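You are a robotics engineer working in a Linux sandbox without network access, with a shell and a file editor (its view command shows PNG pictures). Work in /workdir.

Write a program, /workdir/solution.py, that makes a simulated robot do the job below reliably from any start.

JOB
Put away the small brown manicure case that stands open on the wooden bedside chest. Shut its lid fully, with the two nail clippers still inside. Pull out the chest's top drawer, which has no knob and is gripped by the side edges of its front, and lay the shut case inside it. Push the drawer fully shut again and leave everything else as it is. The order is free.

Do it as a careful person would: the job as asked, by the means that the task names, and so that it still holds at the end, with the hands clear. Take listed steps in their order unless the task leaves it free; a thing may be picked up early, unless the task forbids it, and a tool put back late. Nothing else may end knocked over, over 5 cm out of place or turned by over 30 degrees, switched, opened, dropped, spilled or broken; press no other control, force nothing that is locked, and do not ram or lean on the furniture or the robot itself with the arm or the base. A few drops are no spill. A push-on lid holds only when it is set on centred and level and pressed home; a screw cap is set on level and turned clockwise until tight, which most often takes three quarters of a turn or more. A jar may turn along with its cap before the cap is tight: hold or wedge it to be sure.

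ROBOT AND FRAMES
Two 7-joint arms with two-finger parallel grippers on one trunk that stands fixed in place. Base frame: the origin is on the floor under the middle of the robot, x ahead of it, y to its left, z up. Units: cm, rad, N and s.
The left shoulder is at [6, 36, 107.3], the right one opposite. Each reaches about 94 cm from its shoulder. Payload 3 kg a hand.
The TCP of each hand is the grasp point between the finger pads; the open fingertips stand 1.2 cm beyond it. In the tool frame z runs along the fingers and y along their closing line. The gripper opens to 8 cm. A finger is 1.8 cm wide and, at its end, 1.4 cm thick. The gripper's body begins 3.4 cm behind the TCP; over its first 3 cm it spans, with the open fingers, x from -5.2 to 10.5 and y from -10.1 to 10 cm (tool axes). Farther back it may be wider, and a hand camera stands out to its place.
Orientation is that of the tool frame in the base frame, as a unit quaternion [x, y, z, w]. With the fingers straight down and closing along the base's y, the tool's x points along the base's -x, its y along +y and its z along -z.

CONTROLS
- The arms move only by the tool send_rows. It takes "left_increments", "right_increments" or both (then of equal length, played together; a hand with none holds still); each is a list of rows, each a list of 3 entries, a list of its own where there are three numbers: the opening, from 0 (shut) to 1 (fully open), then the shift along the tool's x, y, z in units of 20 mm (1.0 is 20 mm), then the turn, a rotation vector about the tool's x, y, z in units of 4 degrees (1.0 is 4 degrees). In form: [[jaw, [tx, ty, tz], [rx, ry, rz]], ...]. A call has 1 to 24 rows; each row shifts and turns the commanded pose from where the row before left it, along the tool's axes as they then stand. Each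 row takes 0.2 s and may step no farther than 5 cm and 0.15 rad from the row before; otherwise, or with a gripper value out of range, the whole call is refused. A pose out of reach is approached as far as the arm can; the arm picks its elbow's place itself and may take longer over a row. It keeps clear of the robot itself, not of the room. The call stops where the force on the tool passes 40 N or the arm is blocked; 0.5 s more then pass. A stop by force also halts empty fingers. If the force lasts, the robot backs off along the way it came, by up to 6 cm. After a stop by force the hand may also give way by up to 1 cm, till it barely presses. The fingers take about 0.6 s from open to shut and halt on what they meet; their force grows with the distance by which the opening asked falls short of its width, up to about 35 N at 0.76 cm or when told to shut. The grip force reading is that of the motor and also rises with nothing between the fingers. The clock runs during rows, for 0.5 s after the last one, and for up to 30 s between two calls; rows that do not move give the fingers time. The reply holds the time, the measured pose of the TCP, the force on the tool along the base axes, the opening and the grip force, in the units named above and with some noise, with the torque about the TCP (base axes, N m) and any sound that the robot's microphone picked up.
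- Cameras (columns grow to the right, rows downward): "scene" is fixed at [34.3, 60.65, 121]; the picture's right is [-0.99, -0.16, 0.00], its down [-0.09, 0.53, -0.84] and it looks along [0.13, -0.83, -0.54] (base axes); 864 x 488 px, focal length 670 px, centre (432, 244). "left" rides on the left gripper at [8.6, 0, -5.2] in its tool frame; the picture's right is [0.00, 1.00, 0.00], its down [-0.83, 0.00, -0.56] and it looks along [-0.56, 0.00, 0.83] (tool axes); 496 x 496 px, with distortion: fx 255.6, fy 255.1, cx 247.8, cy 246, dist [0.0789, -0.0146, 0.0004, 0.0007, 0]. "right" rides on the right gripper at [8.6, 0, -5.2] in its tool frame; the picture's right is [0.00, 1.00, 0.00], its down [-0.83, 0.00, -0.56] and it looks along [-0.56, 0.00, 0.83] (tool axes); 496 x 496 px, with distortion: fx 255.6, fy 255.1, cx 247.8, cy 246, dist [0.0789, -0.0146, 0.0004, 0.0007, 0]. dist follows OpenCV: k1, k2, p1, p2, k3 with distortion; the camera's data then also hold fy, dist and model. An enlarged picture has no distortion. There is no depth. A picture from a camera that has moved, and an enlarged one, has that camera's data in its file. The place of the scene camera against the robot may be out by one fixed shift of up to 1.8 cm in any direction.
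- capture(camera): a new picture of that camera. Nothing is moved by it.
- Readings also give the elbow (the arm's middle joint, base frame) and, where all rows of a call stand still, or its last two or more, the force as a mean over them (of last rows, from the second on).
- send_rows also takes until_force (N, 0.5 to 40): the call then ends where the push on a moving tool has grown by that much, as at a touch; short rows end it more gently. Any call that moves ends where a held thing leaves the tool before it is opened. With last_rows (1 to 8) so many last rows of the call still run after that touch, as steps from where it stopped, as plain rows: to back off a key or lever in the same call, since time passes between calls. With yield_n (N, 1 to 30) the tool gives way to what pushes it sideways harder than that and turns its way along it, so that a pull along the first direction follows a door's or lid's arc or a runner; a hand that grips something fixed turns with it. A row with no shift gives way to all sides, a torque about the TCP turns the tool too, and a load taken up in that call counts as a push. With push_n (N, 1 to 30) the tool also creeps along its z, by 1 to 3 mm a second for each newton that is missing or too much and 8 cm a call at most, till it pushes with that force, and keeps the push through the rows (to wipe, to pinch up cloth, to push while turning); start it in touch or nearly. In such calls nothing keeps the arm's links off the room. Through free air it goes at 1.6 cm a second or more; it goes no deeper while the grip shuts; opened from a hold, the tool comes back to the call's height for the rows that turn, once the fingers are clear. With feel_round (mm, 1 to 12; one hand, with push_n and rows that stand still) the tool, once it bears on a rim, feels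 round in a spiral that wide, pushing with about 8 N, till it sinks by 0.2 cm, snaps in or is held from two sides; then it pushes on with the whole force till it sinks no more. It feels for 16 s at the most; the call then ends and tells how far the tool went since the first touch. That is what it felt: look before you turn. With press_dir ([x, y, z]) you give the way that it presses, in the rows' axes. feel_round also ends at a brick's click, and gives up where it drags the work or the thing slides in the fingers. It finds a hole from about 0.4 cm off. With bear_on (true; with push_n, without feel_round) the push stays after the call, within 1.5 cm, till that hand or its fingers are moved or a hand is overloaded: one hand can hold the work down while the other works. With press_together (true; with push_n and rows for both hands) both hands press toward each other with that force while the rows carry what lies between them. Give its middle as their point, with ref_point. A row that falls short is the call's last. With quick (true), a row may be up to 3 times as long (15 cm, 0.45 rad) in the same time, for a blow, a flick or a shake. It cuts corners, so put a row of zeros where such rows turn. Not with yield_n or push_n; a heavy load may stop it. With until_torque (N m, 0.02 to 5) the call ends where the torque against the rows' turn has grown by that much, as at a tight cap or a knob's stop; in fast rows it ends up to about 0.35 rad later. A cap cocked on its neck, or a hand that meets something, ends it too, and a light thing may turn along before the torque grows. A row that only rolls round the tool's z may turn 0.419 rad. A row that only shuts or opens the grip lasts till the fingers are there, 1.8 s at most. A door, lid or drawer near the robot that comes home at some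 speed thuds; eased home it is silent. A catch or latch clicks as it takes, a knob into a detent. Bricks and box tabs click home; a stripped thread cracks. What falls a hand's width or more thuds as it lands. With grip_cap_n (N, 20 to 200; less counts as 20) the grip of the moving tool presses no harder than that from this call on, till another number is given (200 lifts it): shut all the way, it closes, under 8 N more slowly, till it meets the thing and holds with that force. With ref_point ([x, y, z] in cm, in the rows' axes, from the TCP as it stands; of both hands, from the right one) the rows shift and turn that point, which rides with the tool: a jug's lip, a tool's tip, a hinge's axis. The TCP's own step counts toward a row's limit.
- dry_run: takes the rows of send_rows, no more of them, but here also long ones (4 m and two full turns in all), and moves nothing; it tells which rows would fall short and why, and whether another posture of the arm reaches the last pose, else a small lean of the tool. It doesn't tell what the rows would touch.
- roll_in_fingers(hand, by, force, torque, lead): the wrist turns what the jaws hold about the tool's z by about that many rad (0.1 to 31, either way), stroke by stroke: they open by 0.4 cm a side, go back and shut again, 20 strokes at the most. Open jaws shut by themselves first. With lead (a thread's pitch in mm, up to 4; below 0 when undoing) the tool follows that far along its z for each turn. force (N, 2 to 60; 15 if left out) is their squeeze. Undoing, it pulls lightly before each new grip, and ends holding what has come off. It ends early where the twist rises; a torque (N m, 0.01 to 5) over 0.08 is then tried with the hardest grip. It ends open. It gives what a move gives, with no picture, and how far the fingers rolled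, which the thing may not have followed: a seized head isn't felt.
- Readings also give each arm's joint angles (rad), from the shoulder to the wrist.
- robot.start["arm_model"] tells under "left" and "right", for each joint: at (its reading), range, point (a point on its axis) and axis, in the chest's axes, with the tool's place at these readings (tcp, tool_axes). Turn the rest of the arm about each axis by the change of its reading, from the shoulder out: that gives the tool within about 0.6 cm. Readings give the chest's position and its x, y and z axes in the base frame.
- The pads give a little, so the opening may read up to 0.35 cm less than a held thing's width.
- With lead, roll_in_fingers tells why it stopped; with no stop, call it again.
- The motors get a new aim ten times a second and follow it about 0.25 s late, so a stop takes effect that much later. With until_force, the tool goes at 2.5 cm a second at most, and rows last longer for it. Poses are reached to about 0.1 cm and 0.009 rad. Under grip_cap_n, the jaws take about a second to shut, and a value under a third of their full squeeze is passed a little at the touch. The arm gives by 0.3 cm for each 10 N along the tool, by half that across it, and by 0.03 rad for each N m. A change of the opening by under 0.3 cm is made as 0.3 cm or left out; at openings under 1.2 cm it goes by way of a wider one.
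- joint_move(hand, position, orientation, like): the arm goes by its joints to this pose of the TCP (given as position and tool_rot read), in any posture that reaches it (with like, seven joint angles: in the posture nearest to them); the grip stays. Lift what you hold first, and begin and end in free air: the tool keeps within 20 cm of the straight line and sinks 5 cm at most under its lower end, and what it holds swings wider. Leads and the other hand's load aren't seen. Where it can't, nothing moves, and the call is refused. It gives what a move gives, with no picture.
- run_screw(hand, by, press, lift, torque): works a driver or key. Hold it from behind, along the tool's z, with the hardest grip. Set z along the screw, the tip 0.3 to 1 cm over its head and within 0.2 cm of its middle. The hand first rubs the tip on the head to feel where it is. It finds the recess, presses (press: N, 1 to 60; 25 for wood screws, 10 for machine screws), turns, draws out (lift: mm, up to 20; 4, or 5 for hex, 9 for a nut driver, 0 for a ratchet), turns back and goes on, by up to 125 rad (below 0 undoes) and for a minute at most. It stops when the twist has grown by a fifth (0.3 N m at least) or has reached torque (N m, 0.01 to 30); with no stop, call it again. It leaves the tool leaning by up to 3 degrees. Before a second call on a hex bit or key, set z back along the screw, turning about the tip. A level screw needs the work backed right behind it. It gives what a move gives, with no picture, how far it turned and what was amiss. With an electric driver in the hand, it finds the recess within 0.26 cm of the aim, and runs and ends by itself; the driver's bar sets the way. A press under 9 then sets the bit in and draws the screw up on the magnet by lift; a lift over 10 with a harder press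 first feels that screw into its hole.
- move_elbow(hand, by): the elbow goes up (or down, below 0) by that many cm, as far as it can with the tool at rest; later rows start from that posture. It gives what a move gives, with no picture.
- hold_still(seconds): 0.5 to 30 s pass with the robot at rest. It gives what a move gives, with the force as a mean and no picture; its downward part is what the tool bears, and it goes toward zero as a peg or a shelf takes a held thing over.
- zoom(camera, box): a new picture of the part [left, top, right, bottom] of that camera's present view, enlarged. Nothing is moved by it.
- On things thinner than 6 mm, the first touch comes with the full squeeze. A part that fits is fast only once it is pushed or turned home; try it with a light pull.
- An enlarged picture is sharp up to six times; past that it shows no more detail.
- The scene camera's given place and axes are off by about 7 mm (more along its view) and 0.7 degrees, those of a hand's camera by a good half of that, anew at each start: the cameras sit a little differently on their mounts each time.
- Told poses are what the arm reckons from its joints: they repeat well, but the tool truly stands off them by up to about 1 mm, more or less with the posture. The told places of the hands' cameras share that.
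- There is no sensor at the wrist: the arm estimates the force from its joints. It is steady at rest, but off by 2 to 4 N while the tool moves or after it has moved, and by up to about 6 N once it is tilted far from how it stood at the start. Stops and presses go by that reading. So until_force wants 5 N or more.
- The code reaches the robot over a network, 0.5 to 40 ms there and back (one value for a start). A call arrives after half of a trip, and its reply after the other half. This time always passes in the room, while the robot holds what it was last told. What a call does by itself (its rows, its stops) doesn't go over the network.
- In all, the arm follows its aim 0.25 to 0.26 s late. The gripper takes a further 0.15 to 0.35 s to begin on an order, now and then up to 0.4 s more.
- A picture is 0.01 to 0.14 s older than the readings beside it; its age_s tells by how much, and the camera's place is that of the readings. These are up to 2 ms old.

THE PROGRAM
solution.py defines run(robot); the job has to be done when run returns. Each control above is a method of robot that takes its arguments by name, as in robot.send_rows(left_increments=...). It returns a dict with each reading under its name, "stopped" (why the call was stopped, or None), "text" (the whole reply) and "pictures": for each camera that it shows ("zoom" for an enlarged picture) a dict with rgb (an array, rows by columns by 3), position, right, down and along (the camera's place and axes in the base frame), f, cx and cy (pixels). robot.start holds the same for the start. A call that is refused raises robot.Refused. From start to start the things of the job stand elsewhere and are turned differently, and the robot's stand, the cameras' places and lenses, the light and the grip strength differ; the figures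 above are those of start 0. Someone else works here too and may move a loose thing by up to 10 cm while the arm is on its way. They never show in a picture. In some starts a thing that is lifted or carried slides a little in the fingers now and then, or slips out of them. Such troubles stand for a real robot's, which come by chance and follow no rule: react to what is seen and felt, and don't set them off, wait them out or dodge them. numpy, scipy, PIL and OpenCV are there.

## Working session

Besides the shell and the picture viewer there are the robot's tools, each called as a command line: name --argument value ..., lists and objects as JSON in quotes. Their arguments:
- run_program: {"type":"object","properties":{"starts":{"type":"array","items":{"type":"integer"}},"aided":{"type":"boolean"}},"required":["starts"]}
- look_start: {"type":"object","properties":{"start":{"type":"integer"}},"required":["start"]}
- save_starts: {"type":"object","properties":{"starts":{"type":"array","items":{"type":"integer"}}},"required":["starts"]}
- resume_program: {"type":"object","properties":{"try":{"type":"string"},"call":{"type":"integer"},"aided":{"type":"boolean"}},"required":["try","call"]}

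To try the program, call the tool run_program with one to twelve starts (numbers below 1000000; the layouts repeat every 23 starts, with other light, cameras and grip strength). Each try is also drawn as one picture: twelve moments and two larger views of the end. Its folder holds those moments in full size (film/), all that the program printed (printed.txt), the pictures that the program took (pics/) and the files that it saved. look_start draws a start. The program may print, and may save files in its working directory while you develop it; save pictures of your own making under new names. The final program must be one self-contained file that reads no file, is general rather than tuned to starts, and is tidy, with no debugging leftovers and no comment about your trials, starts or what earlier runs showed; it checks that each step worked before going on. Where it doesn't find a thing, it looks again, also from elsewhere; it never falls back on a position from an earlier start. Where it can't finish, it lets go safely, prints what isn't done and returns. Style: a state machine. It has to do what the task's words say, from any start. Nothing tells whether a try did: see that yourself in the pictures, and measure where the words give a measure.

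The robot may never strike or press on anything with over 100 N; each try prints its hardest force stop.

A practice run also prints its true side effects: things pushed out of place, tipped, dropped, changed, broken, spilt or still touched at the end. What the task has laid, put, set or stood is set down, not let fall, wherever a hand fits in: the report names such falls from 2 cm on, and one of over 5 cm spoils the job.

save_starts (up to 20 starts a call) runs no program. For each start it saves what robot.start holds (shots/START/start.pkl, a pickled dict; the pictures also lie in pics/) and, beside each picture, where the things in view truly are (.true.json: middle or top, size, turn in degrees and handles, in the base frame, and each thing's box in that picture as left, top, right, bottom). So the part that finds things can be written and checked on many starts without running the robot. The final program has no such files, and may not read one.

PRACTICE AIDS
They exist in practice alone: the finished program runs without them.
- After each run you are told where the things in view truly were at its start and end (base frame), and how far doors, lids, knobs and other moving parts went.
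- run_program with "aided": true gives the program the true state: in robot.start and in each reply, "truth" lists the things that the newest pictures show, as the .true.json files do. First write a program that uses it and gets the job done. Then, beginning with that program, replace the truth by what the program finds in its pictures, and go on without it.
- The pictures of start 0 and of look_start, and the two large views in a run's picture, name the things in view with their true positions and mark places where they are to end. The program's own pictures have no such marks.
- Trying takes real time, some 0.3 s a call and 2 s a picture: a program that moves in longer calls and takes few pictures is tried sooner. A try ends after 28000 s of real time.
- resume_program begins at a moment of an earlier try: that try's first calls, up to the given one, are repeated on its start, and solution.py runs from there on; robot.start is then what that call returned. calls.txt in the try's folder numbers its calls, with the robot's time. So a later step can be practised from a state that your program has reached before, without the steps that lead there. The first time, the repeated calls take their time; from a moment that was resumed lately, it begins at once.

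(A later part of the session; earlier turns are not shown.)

```bash
cd /workdir/dev; wc -l main.py; sed -n 1,420p main.py
```

```text
1088 main.py
"""Shuts the manicure case, lays it in the chest's top drawer and pushes the drawer home.

Lengths are in cm, angles in rad and forces in N; places are in the robot's base frame.
"""
import itertools
import math
from typing import NamedTuple

import cv2
import numpy as np
from scipy.ndimage import map_coordinates
from scipy.optimize import least_squares
from scipy.spatial.transform import Rotation

UP = np.array([0.0, 0.0, 1.0])

# The chest.
TOP_Z = 59.1
CHEST_WIDTH = 48.0
CHEST_DEPTH = 49.4
FRONT_INSET = 0.2           # the drawer's face lies this far behind the top's edge
SIDE_INSET = 0.2            # and its side edges this far inside the top's
FRONT_THICKNESS = 1.6
GROOVE_DEPTH = 1.4          # of the finger groove behind the front's side edge
DRAWER_WALL = 4.5           # from the chest's side to the drawer's inside
DRAWER_FLOOR_Z = 44.3
WALL_GAP = 10.0             # from the chest's right side to the room's wall

# The case.
CASE_LENGTH = 10.65
CASE_WIDTH = 6.25
CASE_CORNER = 1.4
CASE_HEIGHT = 2.1
CASE_BEVEL = 0.28
HINGE_BACK = 3.2            # from the case's middle
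HINGE_Z = 1.0
LID_LENGTH = HINGE_BACK + CASE_WIDTH / 2

# The arms, and their hands in tool axes.
WRIST_BACK = 20.7
WRIST_ASIDE = 8.8
MAX_STRETCH = 72.0          # from shoulder to wrist
GOOD_SLACK = 0.18           # left to the joints' ends, or as much before a dead point
LEAST_SLACK = 0.07
WALL_ROOM = 15.0            # the gaps to the wall and to the robot itself that count as one rad
ROBOT_ROOM = 6.0
PARKED_HAND = np.array([38.0, 0.0, -15.0])     # from its shoulder
HAND_RADIUS = 14.0          # with the margin that the robot keeps from it
STAND_EDGE = np.array([16.5, 75.5])     # x and z, with the margin that the robot keeps from it
BULK_RADIUS = 5.5           # of the balls that stand for the elbow, the wrist and the hand
JOINT_HALF_WIDTH = 6.5
HAND_BULK = np.array([(0, 5, -6), (0, -5, -6), (5.5, 0, -6)])
FULL_OPENING = 8.0
FINGERTIP = 1.2
FINGER_WIDTH = 1.8
PAD_OUTLINE = np.array([(0.84, 4.05, 0.94), (0.84, 4.96, 0.94), (0.84, 4.96, -0.54),
                        (-0.96, 4.96, -0.54), (-0.96, 4.05, -0.54)])
PAD_NORMALS = np.array([(0, 0, 1), (0, 1, 0), (0, 0.7, -0.7), (0, 0, -1)])
FINGER_PIXELS = np.array([(90, 305), (170, 305), (170, 425), (70, 500), (0, 500), (0, 390)])
PALM_ROW = 450
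HAND_HULL = np.array([(x, y, z) for x, half in ((-5.2, 2.5), (-3.2, 10.2), (3.2, 10.2), (10.6, 1.5))
                      for y in (-half, half) for z in (-3.4, -10.0)])

# How the job is done.
TRAVEL_Z = TOP_Z + 14
SWING_Z = TOP_Z + 22        # where an arm may change its posture
FIRST_PULL = 7.0            # from here on, upright fingers fit behind the drawer's front
FULL_PULL = 25.0
EDGE_TOP_Z = 56.2
EDGE_OPENING = 2.8
CLASP_OFFSET = 2.1          # the fingers take the case this far from its clasp button
GRASP_HEIGHT = FINGERTIP + 0.35
CARRY_LIFT = 2.5
AJAR_ANGLE = math.radians(5)    # a lid that is not latched stands open farther than this
OPEN_ANGLE = math.radians(11)


class Setback(Exception):
    """A step did not work; the job goes on from a new look."""


# ---------------------------------------------------------------- geometry

def heading(angle):
    return np.array([math.cos(angle), math.sin(angle), 0.0])


def unit(vector):
    return vector / np.linalg.norm(vector)


def wrap(angle):
    return (angle + math.pi) % math.tau - math.pi


def turn(axis, angle):
    return Rotation.from_rotvec(np.asarray(axis) * angle).as_matrix()


def angle_between(first, second):
    return Rotation.from_matrix(first.T @ second).magnitude()


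def pointing_down(yaw, lean=0.0):
    """Tool axes with the camera looking toward `yaw` and the fingers leaning that way."""
    return turn(UP, yaw) @ turn([0, 1, 0], -lean) @ np.diag([-1.0, 1.0, -1.0])


def raised(pose, height):
    point, axes = pose
    return point + UP * max(0, height - point[2]), axes


def steps_along(start, poses, step, swing):
    """Poses on straight lines from `start` through `poses`, no farther apart than `step` and `swing`."""
    for (point, axes), (goal, goal_axes) in zip([start, *poses], poses):
        spin = Rotation.from_matrix(axes.T @ goal_axes).as_rotvec()
        count = max(1, math.ceil(max(np.linalg.norm(goal - point) / step, np.linalg.norm(spin) / swing)))
        for share in np.arange(1, count + 1) / count:
            yield point + share * (goal - point), axes @ turn(spin, share)


def finger_lead(axes, direction):
    """How far the fingertips' foremost corner stands ahead of the TCP in this direction."""
    x, _, z = direction @ axes
    return FINGERTIP * z + FINGER_WIDTH / 2 * abs(x)


def climb(score, start, steps, halvings):
    """Pattern search for the highest score; gives that score and its place."""
    place, steps = np.array(start, float), np.array(steps, float)
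    best = score(place)
    for _ in range(halvings):
        moved = True
        while moved:
            moved = False
            for step in np.vstack([np.diag(steps), -np.diag(steps)]):
                value = score(place + step) if step.any() else best
                if value > best:
                    place, best, moved = place + step, value, True
        steps /= 2
    return best, place


class Chest:
    """The chest, placed by the left front corner of its top and the heading of its depth."""

    def __init__(self, x, y, yaw):
        self.x, self.y, self.yaw = x, y, yaw
        self.back, self.right = heading(yaw), heading(yaw - math.pi / 2)

    @classmethod
    def around(cls, x, y, yaw):
        corner = cls(x, y, yaw).at(-CHEST_DEPTH / 2, -CHEST_WIDTH / 2)
        return cls(corner[0], corner[1], yaw)

    def at(self, back, right, z=TOP_Z):
        return np.array([self.x, self.y, z]) + back * self.back + right * self.right

    def area(self, front, rear, inset, z):
        return np.array([self.at(front, inset, z), self.at(front, CHEST_WIDTH - inset, z),
                         self.at(rear, CHEST_WIDTH - inset, z), self.at(rear, inset, z)])

    def top(self, inset=0.0):
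        return self.area(inset, CHEST_DEPTH - inset, inset, TOP_Z)

    def drawer_floor(self, pulled):
        return self.area(FRONT_INSET + FRONT_THICKNESS - pulled, 0, DRAWER_WALL, DRAWER_FLOOR_Z)

    def edges(self):
        """Each edge as its two ends and the normals of the two faces that meet in it."""
        top, normals = self.top(), (-self.back, self.right, self.back, -self.right)
        edges = [(top[i], top[(i + 1) % 4], UP, normals[i]) for i in range(4)]
        for right, normal in ((SIDE_INSET, -self.right), (CHEST_WIDTH - SIDE_INSET, self.right)):
            ends = [self.at(FRONT_INSET, right, z) for z in (DRAWER_FLOOR_Z, EDGE_TOP_Z - 0.6)]
            edges.append((*ends, -self.back, normal))
        return edges


CASE_OUTLINE = np.array([
    np.sign(heading(a)[:2]) * [CASE_WIDTH / 2 - CASE_CORNER, CASE_LENGTH / 2 - CASE_CORNER]
    + CASE_CORNER * heading(a)[:2] for a in np.radians(np.arange(11.25, 360, 22.5))])
HINGE_BOX = np.array(list(itertools.product((-3.4, -3.0), (-3.0, 3.0), (0.85, 1.2))))
CLASP_BOX = np.array(list(itertools.product((3.0, 3.6), (-0.55, 0.55), (0.7, 0.95))))


class Case(NamedTuple):
    """The case: its middle, the heading from hinge to clasp, the lid's angle, what it stands on."""
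    x: float
    y: float
    yaw: float
    lid: float
    floor: float

    @property
    def middle(self):
        return np.array([self.x, self.y, self.floor])

    def parts(self):
        """Points that span the tray, the lid, the hinge and the clasp button."""
        def ring(z, inset):
            size = np.array([CASE_WIDTH, CASE_LENGTH])
            return np.column_stack([CASE_OUTLINE * (1 - 2 * inset / size), np.full(len(CASE_OUTLINE), z)])

        hinge = np.array([-HINGE_BACK, 0, HINGE_Z])
        tray = np.vstack([ring(0.1, CASE_BEVEL), ring(HINGE_Z, 0)])
        lid = np.vstack([ring(HINGE_Z, 0), ring(CASE_HEIGHT, CASE_BEVEL)])
        lid = (lid - hinge) @ turn([0, 1, 0], -self.lid).T + hinge
        axes = turn(UP, self.yaw)
        return [part @ axes.T + self.middle for part in (tray, lid, HINGE_BOX, CLASP_BOX)]


# ---------------------------------------------------------------- seeing

def polygon_mask(shape, pixels):
    mask = np.zeros(shape, np.uint8)
    corners = np.round(np.clip(pixels, -3e4, 3e4) * 16).astype(np.int32)
    return cv2.fillConvexPoly(mask, cv2.convexHull(corners), 1, shift=4) > 0


def wide_parts(mask, width):
    disc = cv2.getStructuringElement(cv2.MORPH_ELLIPSE, (width, width))
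    return cv2.morphologyEx(mask.astype(np.uint8), cv2.MORPH_OPEN, disc)


def sample(image, pixels):
    return map_coordinates(image.astype(np.float32, copy=False),
                           [pixels[..., 1], pixels[..., 0]], order=1)


class View:
    """A picture without distortion, with its camera. Hand pictures are taken with open jaws."""

    def __init__(self, picture, shift=0.0):
        self.on_hand = "dist" in picture
        self.focal = np.array([picture["f"], picture.get("fy", picture["f"])])
        self.centre = np.array([picture["cx"], picture["cy"]])
        self.eye = np.asarray(picture["position"], float) + shift
        self.axes = np.array([picture["right"], picture["down"], picture["along"]], float)
        rgb = np.ascontiguousarray(picture["rgb"])
        self.shape = rgb.shape[:2]
        self.seen = np.ones(self.shape, bool)
        self.clear = self.seen
        if self.on_hand:
            lens = np.eye(3)
            lens[:2] = np.column_stack([np.diag(self.focal), self.centre])
            dist = np.asarray(picture["dist"], float)
            rgb = cv2.undistort(rgb, lens, dist)
            inside = cv2.undistort(self.seen.astype(np.uint8), lens, dist)
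            self.seen = cv2.erode(inside, np.ones((5, 5), np.uint8)) > 0
            self.clear = self.seen.copy()
            self.clear[PALM_ROW:] = False
            for finger in (FINGER_PIXELS, FINGER_PIXELS * [-1, 1] + [self.shape[1], 0]):
                self.clear &= ~polygon_mask(self.shape, finger)
        self.rgb = cv2.GaussianBlur(rgb.astype(np.float32), (0, 0), 0.8) + 6
        self.redness = np.log(self.rgb[..., 0] / self.rgb[..., 1])

    def project(self, points):
        local = (points - self.eye) @ self.axes.T
        return local[..., :2] / np.maximum(local[..., 2:], 0.5) * self.focal + self.centre

    def on_level(self, pixel, z):
        ray = np.append((pixel - self.centre) / self.focal, 1) @ self.axes
        return self.eye + ray * (z - self.eye[2]) / ray[2]

    def mask(self, points, shrink=1):
        shape = self.shape[0] // shrink, self.shape[1] // shrink
        return polygon_mask(shape, (self.project(points) + 0.5) / shrink - 0.5)


def shrunk(image, shrink):
    size = image.shape[1] // shrink, image.shape[0] // shrink
    return cv2.resize(image.astype(np.float32), size, interpolation=cv2.INTER_AREA)


def camera_shift(view, position, axes):
    """How far a hand camera sits off its told place (tool axes), from the dark finger pads.

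    Gives how well the pads' outline matched, and the shift.
    """
    points = np.vstack([np.linspace(a, b, 8)[1:-1] for a, b in zip(PAD_OUTLINE, PAD_OUTLINE[1:])])
    normals = np.repeat(PAD_NORMALS, 6, axis=0)
    points, normals = (np.vstack([half, half * [1, -1, 1]]) for half in (points, normals))
    brightness = np.log(view.rgb.max(axis=2))

    def contrast(shift, width):
        outer, inner = (
            sample(brightness, view.project((points + side * normals - shift[..., None, :]) @ axes.T + position))
            for side in (width, -width))
        return np.tanh((outer - inner) / 0.8).mean(axis=-1)

    grid = np.array(list(itertools.product(np.linspace(-1.2, 1.2, 21), repeat=3)))
    start = grid[np.argmax(contrast(grid, 0.12))]
    return climb(lambda shift: contrast(shift, 0.06), start, (0.06, 0.06, 0.06), 4)


def drawer_gaps(chest, views):
    """How clearly dark lines between drawers run across the face taken for the front."""
    face = np.array([[chest.at(0, right * CHEST_WIDTH, z) for right in np.linspace(0.2, 0.8, 60)]
                     for z in np.arange(10, 52, 0.25)])
    best = 0.0
    for view in views:
        if unit(face.mean(axis=(0, 1)) - view.eye) @ chest.back < 0.15:
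            continue
        pixels = view.project(face)
        wood = (sample(view.clear & (view.redness > 0.2), pixels) > 0.5).astype(np.uint8)
        brightness = cv2.blur(np.log(sample(view.rgb[..., 0], pixels) + 1), (9, 1))
        lines = cv2.morphologyEx(brightness, cv2.MORPH_BLACKHAT, np.ones((11, 1), np.uint8))
        lines *= cv2.erode(wood, np.ones((13, 5), np.uint8))
        best = max(best, np.median(lines.max(axis=0)))
    return best


def find_chest(views):
    """Places the chest to a few cm by its red-brown outline; None if it isn't in the views."""
    shrink, maps = 4, []
    for view in views:
        wood = np.clip((view.redness - 0.3) / 0.15, 0, 1) * view.seen
        other = (1 - wood) * view.clear
        # The arms may hide the chest from the scene camera, so its misses count for little.
        trust, miss = (1.0, 0.9) if view.on_hand else (0.4, 0.08)
        maps.append((view, shrunk(trust * (wood - 0.1 * other), shrink), shrunk(miss * other, shrink)))

    def score(place):
        top = Chest.around(*place).top()
        body = np.vstack([top, top * [1, 1, 0]])
        return sum(gain[view.mask(body, shrink)].sum() - loss[view.mask(top, shrink)].sum()
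                   for view, gain, loss in maps)

    grid = itertools.product(range(50, 120, 7), range(-77, 78, 7), np.radians(range(-30, 60, 15)))
    fits = [climb(score, seed, (4, 4, 0.1), 5) for seed in sorted(grid, key=score)[-10:]]
    best, (x, y, yaw) = max(fits, key=lambda fit: fit[0])
    if best < 1000:
        return None
    turns = [Chest.around(x, y, wrap(yaw + quarter * math.pi / 2)) for quarter in range(4)]
    away = unit(np.array([x, y, 0.0]))
    return max(turns, key=lambda chest: drawer_gaps(chest, views) + 0.2 * chest.back @ away)


def edge_points(chest, view, reach):
    """Where wood ends within `reach` of the chest's outline: (edge's index, pixels) pairs."""
    warmth = view.rgb[..., 0] - view.rgb[..., 1]
    found = []
    for index, (start, end, *faces) in enumerate(chest.edges()):
        heights = [(view.eye - start) @ face for face in faces]
        if min(heights) > -1 or max(heights) < 1:
            continue
        along = unit(np.subtract(*view.project(np.array([end, start]))))
        pixels = []
        for point in np.linspace(start, end, 60)[2:-2]:
            depth = (point - view.eye) @ view.axes[2]
            if depth < 3:
                continue
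            middle, outside = view.project(np.array([point, point + 0.1 * sum(faces)]))
            across = np.array([-along[1], along[0]])
            across *= np.sign(across @ (outside - middle))
            span = int(reach * view.focal[0] / depth) + 5
            line = middle + np.arange(-span, span + 1)[:, None] * across
            clear, redness = sample(view.clear, line) > 0.99, sample(view.redness, line)
            ends = [i for i in range(4, len(line) - 4) if clear[i - 4:i + 5].all()
                    and redness[i - 4:i - 1].min() > 0.35 and redness[i + 2:i + 5].max() < 0.2
                    and redness[i] < 0.3 <= redness[i - 1]]
            if ends:
                window = line[ends[-1] - 4:ends[-1] + 5]
                profile = sample(warmth, window)
                share = np.clip((profile - profile[-2:].mean()) / (profile[:2].mean() - profile[-2:].mean()), 0, 1)
                pixels.append(window[0] + (share.sum() - 0.5) * across)
        if len(pixels) >= 4:
            found.append((index, np.array(pixels)))
    return found


def fit_chest(chest, views, reaches, leeway):
    """Fits the chest's outline to the wood's edges, with this much leeway in x, y and yaw.

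    Gives the chest and the indices of the edges that agree with it.
    """
    agreeing = set()
    for reach in reaches:
        found = [(view, *edge) for view in views for edge in edge_points(chest, view, reach)]
        before = np.array([chest.x, chest.y, chest.yaw])

        def misses(place):
            edges, result = Chest(*place).edges(), []
            for view, index, pixels in found:
                plane = view.axes @ np.cross(*(end - view.eye for end in edges[index][:2]))
                offsets = (pixels - view.centre) / view.focal @ plane[:2] + plane[2]
                result.append(offsets / np.linalg.norm(plane[:2] / view.focal))
            return result

        def residuals(step):
            return np.concatenate([step, *misses(before + step * leeway)])

        place = before + least_squares(residuals, np.zeros(3), loss="soft_l1").x * leeway
        agreeing = {index for (_, index, _), miss in zip(found, misses(place)) if np.median(abs(miss)) < 5}
        chest = Chest(*place)
    return chest, agreeing


def case_evidence(view, surface):
    """Per pixel of a wooden surface: toward 1 for the case, toward -1 for the rest, 0 if unseen."""
    region = view.mask(surface) & view.clear
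    if region.sum() < 2000:
        return np.zeros(view.shape, np.float32)
    brightness = view.rgb[..., 0] / np.median(view.rgb[..., 0][region])
    grey = (0.68 - view.redness / max(np.median(view.redness[region]), 0.4)) / 0.12
    dark = (0.3 - brightness) / 0.08
    # A wide pale patch is paper, or glare that may lie on anything: it tells nothing.
    pale = wide_parts((brightness > 0.8) & (grey > -0.8), 15) > 0
    return np.clip(np.maximum(grey, dark), -1, 1) * (region & ~pale)


def fit_case(views, surface, guess=None):
    """Fits the case's outline to what is not wood on a surface, near `guess` if there is one.

    Gives the case and the overlap of the two outlines, or None and 0.
    """
    floor, shrink = surface[0, 2], 2
    evidence = [case_evidence(view, surface) for view in views]
    maps = [shrunk(image, shrink) for image in evidence]
```

```bash
cd /workdir/dev; sed -n 420,780p main.py
```

```text
    maps = [shrunk(image, shrink) for image in evidence]

    def outlines(place, shrink):
        parts = Case(*place, floor).parts()
        return [np.logical_or.reduce([view.mask(part, shrink) for part in parts]) for view in views]

    def score(place, maps=maps, shrink=shrink):
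        if not 0 <= place[3] <= math.pi:
            return -math.inf
        return sum(image[outline].sum() for image, outline in zip(maps, outlines(place, shrink)))

    if guess is not None:
        seeds = [guess[:4]]
    else:
        seeds = []
        for view, image in zip(views, evidence):
            _, _, stats, middles = cv2.connectedComponentsWithStats(wide_parts(image > 0, 7))
            for blob in np.argsort(-stats[1:, cv2.CC_STAT_AREA])[:2] + 1:
                for yaw, lid in itertools.product(np.radians(range(0, 360, 20)), (0.0, 0.8, 1.5, 2.2)):
                    bulk = np.vstack(Case(0, 0, yaw, lid, floor).parts()[:2]).mean(axis=0)
                    x, y, _ = view.on_level(middles[blob], bulk[2]) - bulk
                    seeds.append((x, y, yaw, lid))
        seeds = sorted(seeds, key=score)[-12:]
    if not seeds:
        return None, 0.0
    _, place = max((climb(score, seed, (0.8, 0.8, 0.16, 0.16), 3) for seed in seeds), key=lambda fit: fit[0])
    _, place = climb(lambda place: score(place, evidence, 1), place, (0.2, 0.2, 0.04, 0.08), 4)

    both = either = 0
    for image, outline in zip(evidence, outlines(place, 1)):
        near = cv2.dilate(outline.astype(np.uint8), np.ones((21, 21), np.uint8)) > 0
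        both += (outline & (image > 0)).sum()
        either += (outline & (image != 0) | near & (image > 0)).sum()
    return (Case(*place, floor), both / either) if both > 800 else (None, 0.0)


# ---------------------------------------------------------------- moving

class Linkage:
    """An arm's joints. The arm follows rows with the least joint motion, which is foreseen here."""

    LEVER = 30.0            # weighs a turn of the tool against a shift

    def __init__(self, model, origin):
        self.zero = np.array(model["at"])
        self.low, self.high = np.transpose(model["range"])
        self.points = np.add(model["point"], origin)
        self.spindles = np.array([unit(np.array(axis)) for axis in model["axis"]])
        self.tcp = np.add(model["tcp"], origin)
        self.tool_axes = Rotation.from_matrix(np.transpose(model["tool_axes"])).as_matrix()
        self.wall = None            # a point of it, and the direction into it

    def forward(self, joints):
        """The tool's pose, how it moves with each joint, and the middles of the arm's bulky parts."""
        axes, shift, points, spindles = np.eye(3), np.zeros(3), [], []
        turns = Rotation.from_rotvec(self.spindles * (joints - self.zero)[:, None]).as_matrix()
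        for point, spindle, turned in zip(self.points, self.spindles, turns):
            points.append(axes @ point + shift)
            spindles.append(axes @ spindle)
            axes = axes @ turned
            shift = points[-1] - axes @ point
        tcp, axes = axes @ self.tcp + shift, axes @ self.tool_axes
        rates = np.hstack([np.cross(spindles, tcp - np.array(points)), self.LEVER * np.array(spindles)])
        bulk = [points[i] + side * JOINT_HALF_WIDTH * spindles[i] for i in (3, 5) for side in (-1, 1)]
        return (tcp, axes), rates.T, np.vstack([bulk, HAND_BULK @ axes.T + tcp])

    def room(self, bulk):
        """The least gap from these parts to the robot's stand, the parked hand or the wall, as slack."""
        from_hand = np.minimum(bulk - self.points[0] * [1, -1, 1] - PARKED_HAND, [math.inf, math.inf, 0])
        to_hand = np.linalg.norm(from_hand, axis=1).min() - HAND_RADIUS
        to_stand = np.linalg.norm(np.maximum(bulk[:, ::2] - STAND_EDGE, 0), axis=1).min()
        to_wall = math.inf if self.wall is None else ((self.wall[0] - bulk) @ self.wall[1]).min()
        return min((min(to_stand, to_hand) - BULK_RADIUS) / ROBOT_ROOM, (to_wall - BULK_RADIUS) / WALL_ROOM)

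    def swings_clear(self, joints, posture):
        """Whether the arm has room while it goes straight by its joints to this posture."""
        first, *rest = (self.room(self.forward(between)[2]) for between in np.linspace(joints, posture, 12))
        return min(rest) > min(first - 0.02, LEAST_SLACK)

    def solve(self, joints, pose, rounds):
        """The joints near these that reach the pose, and their slack (below 0 if they don't)."""
        for _ in range(rounds):
            (point, axes), rates, bulk = self.forward(joints)
            miss = np.append(pose[0] - point, self.LEVER * Rotation.from_matrix(pose[1] @ axes.T).as_rotvec())
            if np.linalg.norm(miss) < 0.05:
                agility = np.linalg.svd(rates, compute_uv=False)[-1] / 20
                return joints, min(agility, self.room(bulk), *(joints - self.low), *(self.high - joints))
            step = rates.T @ np.linalg.solve(rates @ rates.T + 0.05 * np.eye(6), miss)
            joints = joints + step * min(1, 0.3 / abs(step).max())
        return joints, -1.0

    def follow(self, joints, poses):
        """The joints at the end of a way, and their least slack along it."""
        least = math.inf
        for pose in steps_along(self.forward(joints)[0], poses, 2.5, 0.12):
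            joints, slack = self.solve(joints, pose, 6)
            least = min(least, slack)
            if least < 0:
                break
        return joints, least

    def postures(self, pose):
        """Joints that reach the pose, with the elbow up or swung in toward the robot's middle."""
        x, y, _ = pose[0] - self.points[0]
        bearing, found = math.atan2(y, x) * self.spindles[0, 2], []
        middle = (self.low[6] + self.high[6]) / 2
        for swing, roll in itertools.product((0, 0.3, 0.6, 0.9), (0, 1.8, -1.8)):
            joints, _ = self.solve(np.array([bearing + swing, 1.0, -swing, 1.8, roll, 0.6, middle]), pose, 40)
            joints[6] = middle + wrap(joints[6] - middle)
            joints, slack = self.solve(joints, pose, 1)
            if slack > LEAST_SLACK and joints[2] < 0.3 and all(abs(joints - old).max() > 0.15 for old in found):
                found.append(joints)
        return found


class Plan(NamedTuple):
    """A way for an arm, with the posture to begin it in (None where plain rows lead there)."""
    arm: "Arm"
    way: list
    posture: np.ndarray
    slack: float


class Arm:
    """One arm: moves along poses, each a pair of the TCP's place and the tool's axes."""

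    def __init__(self, robot, name):
        self.robot, self.name = robot, name
        self.linkage = Linkage(robot.start["arm_model"][name], robot.start["chest position"])
        self.shoulder = self.linkage.points[0]
        self.read(robot.start)
        self.aim = self.position, self.axes
        self.jaw = min(self.opening / FULL_OPENING, 1.0)
        self.pad_match, self.camera_shift = 0.3, np.zeros(3)
        self.way = [self.aim]
        self.baulked = []           # first poses of the ways on which the arm was blocked
        self.sounds = ""
        self.parked = False

    def read(self, reply):
        self.position = np.array(reply[self.name + "_position"], float)
        self.axes = Rotation.from_quat(reply[self.name + "_tool_rot"]).as_matrix()
        self.joints = np.array(reply[self.name + "_joint angles"], float)
        self.opening = reply[self.name + "_opening"]

    def bearing(self, point):
        x, y, _ = point - self.shoulder
        return math.atan2(y, x)

    def within_stretch(self, pose):
        x, y, z = (pose[0] - self.shoulder) @ pose[1]
        return math.hypot(z - WRIST_BACK, math.hypot(x, y) - WRIST_ASIDE) < MAX_STRETCH

    def arrive(self, reply, aim):
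        """Takes in the reply to a move; gives why the arm stopped short of its aim, or None."""
        self.read(reply)
        self.sounds += "".join(line for line in reply["text"].splitlines() if line.startswith("heard"))
        stopped = reply["stopped"] or (np.linalg.norm(self.position - aim[0]) > 1 and "it was blocked")
        if not stopped:
            self.aim = aim
            return None
        if "blocked" in stopped:
            self.baulked.append(self.way[0])
        self.aim = self.position, self.axes
        return stopped

    def play(self, poses, step, swing=0.12, **options):
        """Moves along the poses; gives why the arm stopped short, or None."""
        aims = list(steps_along(self.aim, poses, step, swing))
        for first in range(0, len(aims), 24):
            batch, rows = aims[first:first + 24], []
            for (point, axes), (goal, goal_axes) in zip([self.aim, *batch], batch):
                spin = Rotation.from_matrix(axes.T @ goal_axes).as_rotvec()
                rows.append([self.jaw, ((goal - point) @ axes / 2).tolist(), (np.degrees(spin) / 4).tolist()])
            stopped = self.arrive(self.robot.send_rows(**{self.name + "_increments": rows}, **options), batch[-1])
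            if stopped:
                return stopped
        return None

    def move(self, *poses, step=3.5, **options):
        """A move that has to run to its end."""
        stopped = self.play(poses, step, **options)
        if stopped:
            raise Setback(f"the {self.name} arm stopped: {stopped}")

    def shift(self, offset, **options):
        self.move((self.aim[0] + offset, self.aim[1]), **options)

    def feel(self, offset, force, step=0.2):
        """Creeps by `offset`; True if it touched something on the way."""
        return self.play([(self.aim[0] + offset, self.aim[1])], step, until_force=force) is not None

    def set_jaws(self, opening):
        self.jaw = opening / FULL_OPENING
        self.play([self.aim], 1)

    def route(self, pose):
        """Up, and across to above `pose` with the wrist turning through its middle range."""
        poses = [raised(self.aim, TRAVEL_Z), raised(pose, TRAVEL_Z)]
        if angle_between(self.aim[1], pose[1]) > 2.2:
            middle = (poses[0][0] + poses[1][0]) / 2
            poses.insert(1, (middle, pointing_down(self.bearing(middle))))
        return poses

    def plan(self, way):
        """The best posture for a way: the one that rows lead to, if that leaves slack enough."""
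        plan = Plan(self, way, None, -1.0)
        if not all(map(self.within_stretch, way)):
            return plan
        joints, slack = self.linkage.follow(self.joints, self.route(way[0]))
        if slack > LEAST_SLACK:
            plan = plan._replace(slack=self.linkage.follow(joints, way)[1])
        if plan.slack < GOOD_SLACK:
            joints, _ = self.linkage.follow(self.joints, [raised(self.aim, SWING_Z)])
            for posture in self.linkage.postures(raised(way[0], SWING_Z)):
                _, slack = self.linkage.follow(posture, way)
                if slack > plan.slack + 0.03 and self.linkage.swings_clear(joints, posture):
                    plan = Plan(self, way, posture, slack)
        if any(np.linalg.norm(point - way[0][0]) < 1.5 and angle_between(axes, way[0][1]) < 0.05
               for point, axes in self.baulked):
            return plan._replace(slack=min(plan.slack, 1.1 * LEAST_SLACK))
        return plan

    def begin(self, plan):
        """Goes with open jaws to the first pose of a plan's way."""
        if plan is None:
            raise Setback("the place is out of reach")
        self.jaw, self.way, self.parked, pose = 1.0, plan.way, False, plan.way[0]
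        if plan.posture is None:
            self.move(*self.route(pose), pose)
        else:
            self.play([raised(self.aim, SWING_Z)], 3.5)
            if self.position[2] < TRAVEL_Z - 5:
                raise Setback(f"the {self.name} hand does not come up")
            point, axes = over = raised(pose, SWING_Z)
            reply = self.robot.joint_move(hand=self.name, position=point.tolist(), like=plan.posture.tolist(),
                                          orientation=Rotation.from_matrix(axes).as_quat().tolist())
            if self.arrive(reply, over):
                raise Setback(f"the {self.name} arm did not get into its posture")
            self.move(pose)
        if np.linalg.norm(self.position - pose[0]) > 0.2 or angle_between(self.axes, pose[1]) > 0.015:
            self.aim = self.position, self.axes
            self.move(pose)

    def park(self):
        """Draws the hand back toward the shoulder, and to the left as far as the wall asks for."""
        if not self.parked:
            self.begin(best_plan(self.plan([(self.shoulder + PARKED_HAND + [aside / 2, aside, 0], pointing_down(0))])
                                 for aside in (0, 5, 10)))
            self.parked = True

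    def view(self, picture):
        """The hand camera's picture, with the camera where the finger pads say it is."""
        if self.pad_match < 0.65 and self.opening > FULL_OPENING - 0.1:
            match, shift = camera_shift(View(picture), self.position, self.axes)
            if match > self.pad_match:
                self.pad_match, self.camera_shift = match, shift
        return View(picture, self.axes @ self.camera_shift)

    def look(self):
        return self.view(self.robot.capture(camera=self.name)["pictures"][self.name])


def best_plan(plans):
    """The first plan with slack enough, else the best one that will do, else None."""
    best = None
    for plan in plans:
        if plan.slack >= GOOD_SLACK:
            return plan
        if plan.slack > (best.slack if best else LEAST_SLACK):
            best = plan
    return best


# ---------------------------------------------------------------- the job

class Job:
    """The state machine. Each state is a method that gives the next state, or None at the end."""

    TRIES = {"survey": 4, "search": 9, "inspect": 20, "shut_lid": 7, "drag_case": 4, "open_drawer": 7,
             "pick_case": 8, "lay_case": 8, "shut_drawer": 5}

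    def __init__(self, robot):
        self.robot = robot
        self.arms = [Arm(robot, "left"), Arm(robot, "right")]
        pictures = robot.start["pictures"]
        self.room_views = [View(pictures["scene"])] + [arm.view(pictures[arm.name]) for arm in self.arms]
        self.tries = dict.fromkeys(self.TRIES, 0)
        self.chest = self.case = self.arm = self.carry = None
        self.pulled = 0.0           # how far the drawer stands out
        self.shut = False           # the lid has been pressed home, and has not been seen open since
        self.latched = False        # the clasp has been heard to take, and the case not handled since
        self.laid = False           # the case has been set down in the drawer

    def run(self):
        state = self.survey
        while state is not None:
            self.tries[state.__name__] += 1
            if self.tries[state.__name__] > self.TRIES[state.__name__]:
                state = self.shut_drawer if self.pulled and state != self.shut_drawer else None
                continue
            try:
                state = state()
            except (Setback, self.robot.Refused) as trouble:
                print(f"{state.__name__}: {trouble}")
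                if state not in (self.survey, self.shut_drawer):
                    state = self.inspect
        self.finish()

    # -- arms

    def place_chest(self, chest):
        self.chest = chest
        for arm in self.arms:
            arm.linkage.wall = chest.at(0, CHEST_WIDTH + WALL_GAP), chest.right

    def begin(self, plan):
        """Parks the other arm and goes to where the plan's way begins."""
        if plan is None:
            raise Setback("the place is out of reach")
        for arm in self.arms:
            if arm is not plan.arm:
                arm.park()
        self.arm = plan.arm
        self.arm.begin(plan)
        return self.arm

    def arms_near(self, point):
        return sorted(self.arms, key=lambda arm: np.linalg.norm(point - arm.shoulder))

    def drawer_clearance(self, point, axes):
        """The least gap between the hand at this pose and the walls of the open drawer."""
        floor = self.chest.drawer_floor(self.pulled)
        hull = HAND_HULL @ axes.T + point
        near, far = hull - floor[0], floor[2] - hull
        return min((gap @ way).min() for gap in (near, far) for way in (self.chest.back, self.chest.right))

    # -- looking

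    def views_from(self, point, swings):
        """Views with the wrist swung this way and that, at `point` or as near as an arm comes."""
        arm = self.arms_near(point)[0]
        bearing, views = arm.bearing(point), []
        for swing in swings:
            axes = pointing_down(bearing + swing)
            self.begin(best_plan(arm.plan([(point - short * heading(bearing), axes)]) for short in range(0, 40, 2)))
            views.append(arm.look())
        return views

    def top_views(self, back):
        return self.views_from(self.chest.at(back, CHEST_WIDTH / 2, TOP_Z + 24), (-1.2, 1.2))

    def drawer_views(self, aside):
        return self.views_from(self.chest.at(-self.pulled / 2, CHEST_WIDTH / 2 + aside, TRAVEL_Z), (-0.9, 0.9))

    def surface(self, floor):
        return self.chest.top(0.4) if floor == TOP_Z else self.chest.drawer_floor(self.pulled)

    def case_in(self, views, floor, guess=None):
        """The case on this floor, if the views show it well."""
        case, overlap = fit_case(views, self.surface(floor), guess)
```

```bash
cd /workdir/dev; sed -n 780,1090p main.py
```

```text
        case, overlap = fit_case(views, self.surface(floor), guess)
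        if overlap < 0.85 and guess is not None:
            return self.case_in(views, floor)
        return case if overlap > 0.75 else None

    def close_look(self):
        """Looks at the case from two sides, where it was seen last."""
        point = self.case.middle * [1, 1, 0] + UP * TRAVEL_Z
        return self.case_in(self.views_from(point, (0.6, -0.6)), self.case.floor)

    def confirm_case(self):
        """A last look before touching the case: it has to lie where the move was planned for."""
        before = self.case
        now = self.case_in([self.arm.look()], before.floor, before)
        if now is None:
            raise Setback("the case is no longer in view")
        if np.linalg.norm(now.middle - before.middle) > 1 or abs(wrap(2 * (now.yaw - before.yaw))) > 0.2:
            self.case = now
            raise Setback("the case has been moved")
        return now._replace(yaw=before.yaw + wrap(2 * (now.yaw - before.yaw)) / 2, lid=before.lid)

    # -- states

    def survey(self):
        """Finds the chest, and the case on it."""
        if self.tries["survey"] > 1:
            for arm in self.arms:
                arm.park()
                self.room_views.append(arm.look())
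            self.room_views[0] = View(self.robot.capture(camera="scene")["pictures"]["scene"])
        chest = find_chest(self.room_views)
        if chest is None:
            raise Setback("the chest is not in view")
        self.place_chest(chest)
        views = self.top_views(8 + 4 * self.tries["survey"])
        self.room_views += views
        chest, edges = fit_chest(find_chest(self.room_views) or chest, views, (4, 1.5, 0.8), (5, 5, 0.2))
        if not {0, 3} <= edges:
            raise Setback("the chest's front and left edge are not clear")
        self.place_chest(chest)
        self.case = self.case_in(views, TOP_Z)
        return self.inspect

    def search(self):
        """Looks for the case on the top and in the drawer, each time from elsewhere."""
        shift = (0, 1, -1)[self.tries["search"] % 3]
        self.case = self.case_in(self.top_views(15 + 7 * shift), TOP_Z)
        if self.case is None and self.pulled > FIRST_PULL:
            self.case = self.case_in(self.drawer_views(7 * shift), DRAWER_FLOOR_Z)
        return self.inspect

    def inspect(self):
        """Looks where and how the case lies, and picks the next step by that."""
        self.case = self.case and self.close_look()
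        if self.case is None:
            return self.search
        self.laid &= self.case.floor == DRAWER_FLOOR_Z
        self.shut &= self.case.lid < (OPEN_ANGLE if self.latched else AJAR_ANGLE)
        if not self.shut:
            return self.shut_lid
        if self.laid:
            return self.shut_drawer
        return self.pick_case if self.pulled > FULL_PULL - 1 else self.open_drawer

    def reaching_axes(self):
        """Tool axes for touching the case; far leans turn the camera up, away from the chest's top."""
        bearing = self.arm.bearing(self.case.middle)
        return [pointing_down(bearing, math.radians(lean)) @ turn(UP, math.pi * (lean > 20))
                for lean in range(0, 46, 5)]

    def lid_way(self, case, axes):
        """Over the case, down behind the lid, over with it to just above its rim, and down on it."""
        path = [(4.2, max(2.6, 1.5 + LID_LENGTH * math.sin(case.lid)))]
        if case.lid > 0.5:
            behind = 3.6 - LID_LENGTH * min(math.cos(case.lid), 0)
            height = LID_LENGTH * math.sin(max(case.lid, math.pi / 2)) - 1.8
            path = [(-behind, height), (0.5, 4.4), (3.0, 3.6), (4.2, 2.6)]
        points = [case.middle + (ahead - HINGE_BACK) * heading(case.yaw) + (up + HINGE_Z + FINGERTIP) * UP
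                  for ahead, up in path]
        over_case = case.middle * [1, 1, 0] + UP * TRAVEL_Z
        return [(point, axes) for point in (over_case, points[0] + 4.5 * UP, *points, points[-1] - 2.5 * UP)]

    def shut_lid(self):
        """Folds the lid over with the shut fingers and presses it till the clasp takes."""
        arm, case = self.arm, self.case
        if case.lid > 2.6:
            raise Setback("the lid lies too flat to be pushed up")
        if case.floor == TOP_Z:
            choices = self.reaching_axes()
        else:
            choices = [axes for axes in (pointing_down(self.chest.yaw + i * math.pi / 2) for i in range(4))
                       if min(self.drawer_clearance(*pose) for pose in self.lid_way(case, axes)) > 0.3]
        self.begin(best_plan(arm.plan(self.lid_way(case, axes)) for axes in choices))
        _, above, *fold, _ = self.lid_way(self.confirm_case(), arm.aim[1])
        arm.jaw = 0.0
        try:
            arm.move(above, step=1.5)
            arm.move(*fold, step=0.5, until_force=9)
            touched = arm.feel(-2.5 * UP, min(8 + 2 * self.tries["shut_lid"], 16))
            lid_top = arm.position[2] - finger_lead(arm.axes, -UP) - case.floor
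        finally:
            arm.shift(3 * UP)
        if not touched or abs(lid_top - CASE_HEIGHT) > 0.6:
            raise Setback("the lid was not felt at its shut height")
        self.shut, self.latched = True, any("click" in arm.sounds for arm in self.arms)
        return self.inspect

    def drag_case(self):
        """Draws a shut case that lies too far off toward the shoulder, with the fingertips on its lid."""
        arm = self.arm
        toward = -heading(arm.bearing(self.case.middle))
        spot = self.case.middle + UP * (CASE_HEIGHT + FINGERTIP) + toward
        self.begin(best_plan(arm.plan([(spot + rise * UP, axes) for rise in (10, -1)])
                             for axes in self.reaching_axes()))
        self.confirm_case()
        arm.jaw = 0.0
        try:
            arm.shift(-5 * UP, step=1)
            if not arm.feel(-7 * UP, 8, step=0.3):
                raise Setback("the case was not felt")
            arm.shift(5 * toward, step=0.5, push_n=6)
        finally:
            arm.shift(3 * UP)
        return self.inspect

    def edge_way(self, axes, goal):
        """To look at the front's left edge, beside it, round it, out to `goal` with it, and away."""
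        chest, lean = self.chest, math.acos(min(-axes[2, 2], 1))
        level = chest.at(FRONT_INSET + FRONT_THICKNESS / 2 - self.pulled,
                         SIDE_INSET - finger_lead(axes, chest.right), EDGE_TOP_Z - 1.8 * lean)
        beside, inside = level - 1.8 * chest.right, level + GROOVE_DEPTH * chest.right
        pull = (self.pulled - goal) * chest.back
        points = beside + 1.5 * chest.back + 2 * UP, beside, inside, inside + pull, beside + pull
        return [(point, axes) for point in points] + [raised((points[-1], axes), TRAVEL_Z)]

    def edge_plans(self, leans, goal):
        """Ways with the fingers leaning toward the chest's side, the camera on either side of them."""
        chest = self.chest
        for slant, lean, arm, roll in itertools.product(
                (0, 0.12), np.radians(leans), self.arms_near(chest.at(0, 0)), (0, math.pi)):
            axes = turn(chest.right, slant) @ pointing_down(chest.yaw - math.pi / 2, lean) @ turn(UP, roll)
            yield arm.plan(self.edge_way(axes, goal))

    def open_drawer(self):
        """Pinches the front's side edge and pulls: first from the groove behind it, then upright."""
        in_groove = self.pulled < FIRST_PULL - 1
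        leans, goal = ((40, 35, 30, 25), FIRST_PULL) if in_groove else ((0, 15), FULL_PULL)
        arm = self.begin(best_plan(self.edge_plans(leans, goal)))
        flush = self.pulled < 0.5
        if flush:
            self.chest, _ = fit_chest(self.chest, [arm.look()], (1.2, 0.6), (0.5, 0.5, 1e-6))
        chest, (beside, axes) = self.chest, self.edge_way(arm.aim[1], goal)[1]
        search = (0, 0.45, -0.45)[(self.tries["open_drawer"] - 1) % 3] * flush * chest.back
        arm.jaw = EDGE_OPENING / FULL_OPENING
        try:
            arm.move((beside + search, axes), (beside + search + 0.8 * chest.right, axes), step=0.5)
            if arm.feel((1 + GROOVE_DEPTH + 0.4 * in_groove) * chest.right, 7, step=0.15):
                arm.shift(-0.1 * chest.right)
            self.pull_edge(goal)
        finally:
            arm.set_jaws(EDGE_OPENING)
            arm.shift(((beside - arm.aim[0]) @ chest.right) * chest.right, step=1)
        return self.inspect if self.pulled > FULL_PULL - 1 else self.open_drawer

    def pull_edge(self, goal):
        """Pulls in stages, each from where the runners have led the hand, so that no side load builds up."""
        arm, back = self.arm, self.chest.back
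        arm.set_jaws(0)
        middle = self.chest.at(FRONT_INSET + FRONT_THICKNESS / 2, 0)
        axes = arm.aim[1]
        while True:
            if not FRONT_THICKNESS - 0.4 < arm.opening < FRONT_THICKNESS + 0.9:
                raise Setback("the drawer's edge is not between the fingers")
            self.pulled = max(0.0, (middle - arm.position) @ back)
            if self.pulled > goal - 0.4:
                return
            stage, step = (1.5, 0.3) if self.pulled < 1 else (min(9, goal + 0.1 - self.pulled), 1)
            before = arm.position
            stopped = arm.play([(before - stage * back, axes)], step)
            if stopped:
                self.pulled += (before - arm.position) @ back
                raise Setback(f"the drawer does not follow: {stopped}")

    def grasps(self):
        """Poses across the case's width, beside its clasp button; the easiest first."""
        case, bearing = self.case, self.arm.bearing(self.case.middle)
        yaws = sorted((case.yaw + math.pi / 2, case.yaw - math.pi / 2), key=lambda yaw: abs(wrap(yaw - bearing)))
        for lean, yaw, side in itertools.product(np.radians((0, 6, 12)), yaws, (-1, 1)):
            point = case.middle + side * CLASP_OFFSET * heading(yaw) + GRASP_HEIGHT * UP
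            if case.floor == TOP_Z or self.drawer_clearance(point, pointing_down(yaw, lean)) > 0.3:
                yield point, yaw, lean

    def resting_poses(self, lean):
        """Poses that hold the case on the drawer's floor, as near its front as the hand fits in."""
        for quarter, aside in itertools.product((0, -1), (0, -4, 4, -7.5, 7.5)):
            axes = pointing_down(self.chest.yaw + quarter * math.pi / 2, lean)
            for back in np.arange(-self.pulled, 0, 0.25):
                point = self.chest.at(back, CHEST_WIDTH / 2 + aside, DRAWER_FLOOR_Z + GRASP_HEIGHT)
                if self.drawer_clearance(point, axes) > 1.3:
                    yield point, axes
                    break

    def carrying_plans(self):
        """Ways from above the case down to it, low over top and drawer, and down to the drawer's floor."""
        for point, yaw, lean in self.grasps():
            taking = [(point + rise * UP, pointing_down(yaw, lean)) for rise in (8, 0, CARRY_LIFT)]
            if self.arm.plan(taking).slack > LEAST_SLACK:
                for rest in self.resting_poses(lean):
                    yield self.arm.plan(taking + [raised(rest, point[2] + CARRY_LIFT), rest])

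    def holds_case(self):
        return CASE_WIDTH - 0.6 < self.arm.opening < CASE_WIDTH + 1.2

    def pick_case(self):
        """Takes the shut case across its width."""
        planned, plan = self.case, best_plan(self.carrying_plans())
        if plan is None:
            return self.drag_case if planned.floor == TOP_Z else self.shut_drawer
        arm = self.begin(plan)
        _, (point, axes), _, *self.carry = plan.way
        self.case = self.confirm_case()
        swing = turn(UP, self.case.yaw - planned.yaw)
        point, axes = self.case.middle + swing @ (point - planned.middle), swing @ axes
        self.laid = self.latched = False
        try:
            arm.move((point + 3.5 * UP, axes), step=1.5)
            arm.move((point, axes), step=0.4, until_force=8)
            arm.set_jaws(0)
            if not self.holds_case():
                raise Setback("the case is not between the fingers")
        except Setback:
            arm.set_jaws(FULL_OPENING)
            raise
        return self.lay_case

    def lay_case(self):
        """Carries the case into the drawer, and lets go once it bears on the floor."""
        arm, case, (point, axes) = self.arm, self.case, self.arm.aim
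        over_rest, (rest, rest_axes) = self.carry
        try:
            for pose, step in (((point + CARRY_LIFT * UP, axes), 0.8), (over_rest, 2), ((rest + 5 * UP, rest_axes), 2)):
                arm.move(pose, step=step, swing=0.1)
                if not self.holds_case():
                    raise Setback("the case slipped from the fingers")
            self.laid = arm.feel(-5.8 * UP, 7, step=0.25)
        except Setback:
            self.case = None
            if self.holds_case():
                arm.feel(-UP * (arm.position[2] - rest[2] + 0.5), 7, step=0.4)
            raise
        finally:
            arm.set_jaws(FULL_OPENING)
        swing = rest_axes @ axes.T
        x, y, _ = rest + swing @ (case.middle - point)
        self.case = Case(x, y, case.yaw + math.atan2(swing[1, 0], swing[0, 0]), 0.0, DRAWER_FLOOR_Z)
        arm.shift(3 * UP, step=1)
        return self.inspect

    def pushing_pose(self, pulled, right, roll):
        """Fingertips on the front's face: upright near the robot, leaning where the top is in the way."""
        chest = self.chest
        axes = pointing_down(chest.yaw, np.interp(pulled, (12, 22), (0.35, 0))) @ turn(UP, roll)
        return chest.at(FRONT_INSET - finger_lead(axes, chest.back) - pulled, right, EDGE_TOP_Z - 0.6), axes

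    def pushing_plans(self):
        """Ways down before the front and in with it, away from the lock."""
        stages = self.pulled + 2.5, max(self.pulled - 1, 0.7), np.clip(self.pulled - 1, 0.7, 12), 0.7, 0
        arms = sorted(self.arms, key=lambda arm: arm is not self.arm)
        for arm, right, roll in itertools.product(arms, (22, 14, 30, 6), (0, math.pi)):
            poses = [self.pushing_pose(pulled, right, roll) for pulled in stages]
            yield arm.plan([raised(poses[0], TOP_Z + 2), *poses])

    def shut_drawer(self):
        """Pushes the drawer in, and eases it home till a further push moves it no more."""
        plan = best_plan(self.pushing_plans())
        arm, back = self.begin(plan), self.chest.back
        _, before, touch, *inward, (home, _) = plan.way
        arm.set_jaws(0)
        arm.move(before, step=1, until_force=10)
        try:
            arm.move(touch, step=0.3, until_force=18)
            arm.move(*inward, step=0.5, until_force=18)
            for _ in range(4):
                left = (home - arm.position) @ back
                stopped = arm.feel((left + 1) * back, 12, step=0.06)
                if stopped and left - (home - arm.position) @ back < 0.15:
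                    break
        finally:
            self.pulled = float(np.clip((home - arm.position) @ back, 0, self.pulled))
            arm.shift(-2.5 * back, step=1)
        if self.pulled > 0.6:
            raise Setback("the drawer did not go home")
        self.pulled = 0.0
        return None

    def finish(self):
        """Takes the hand clear and tells what is left undone."""
        if self.arm is not None:
            self.arm.jaw = 1.0
            self.arm.play([raised(self.arm.aim, SWING_Z)], 3.5)
        undone = [text for text, done in (
            ("the lid is not shut", self.shut),
            ("the case has not been laid in the drawer", self.laid),
            ("the drawer is not shut", not self.pulled)) if not done]
        print("Not done: " + "; ".join(undone) if undone else "The shut case lies in the shut drawer.")


def run(robot):
    Job(robot).run()
```

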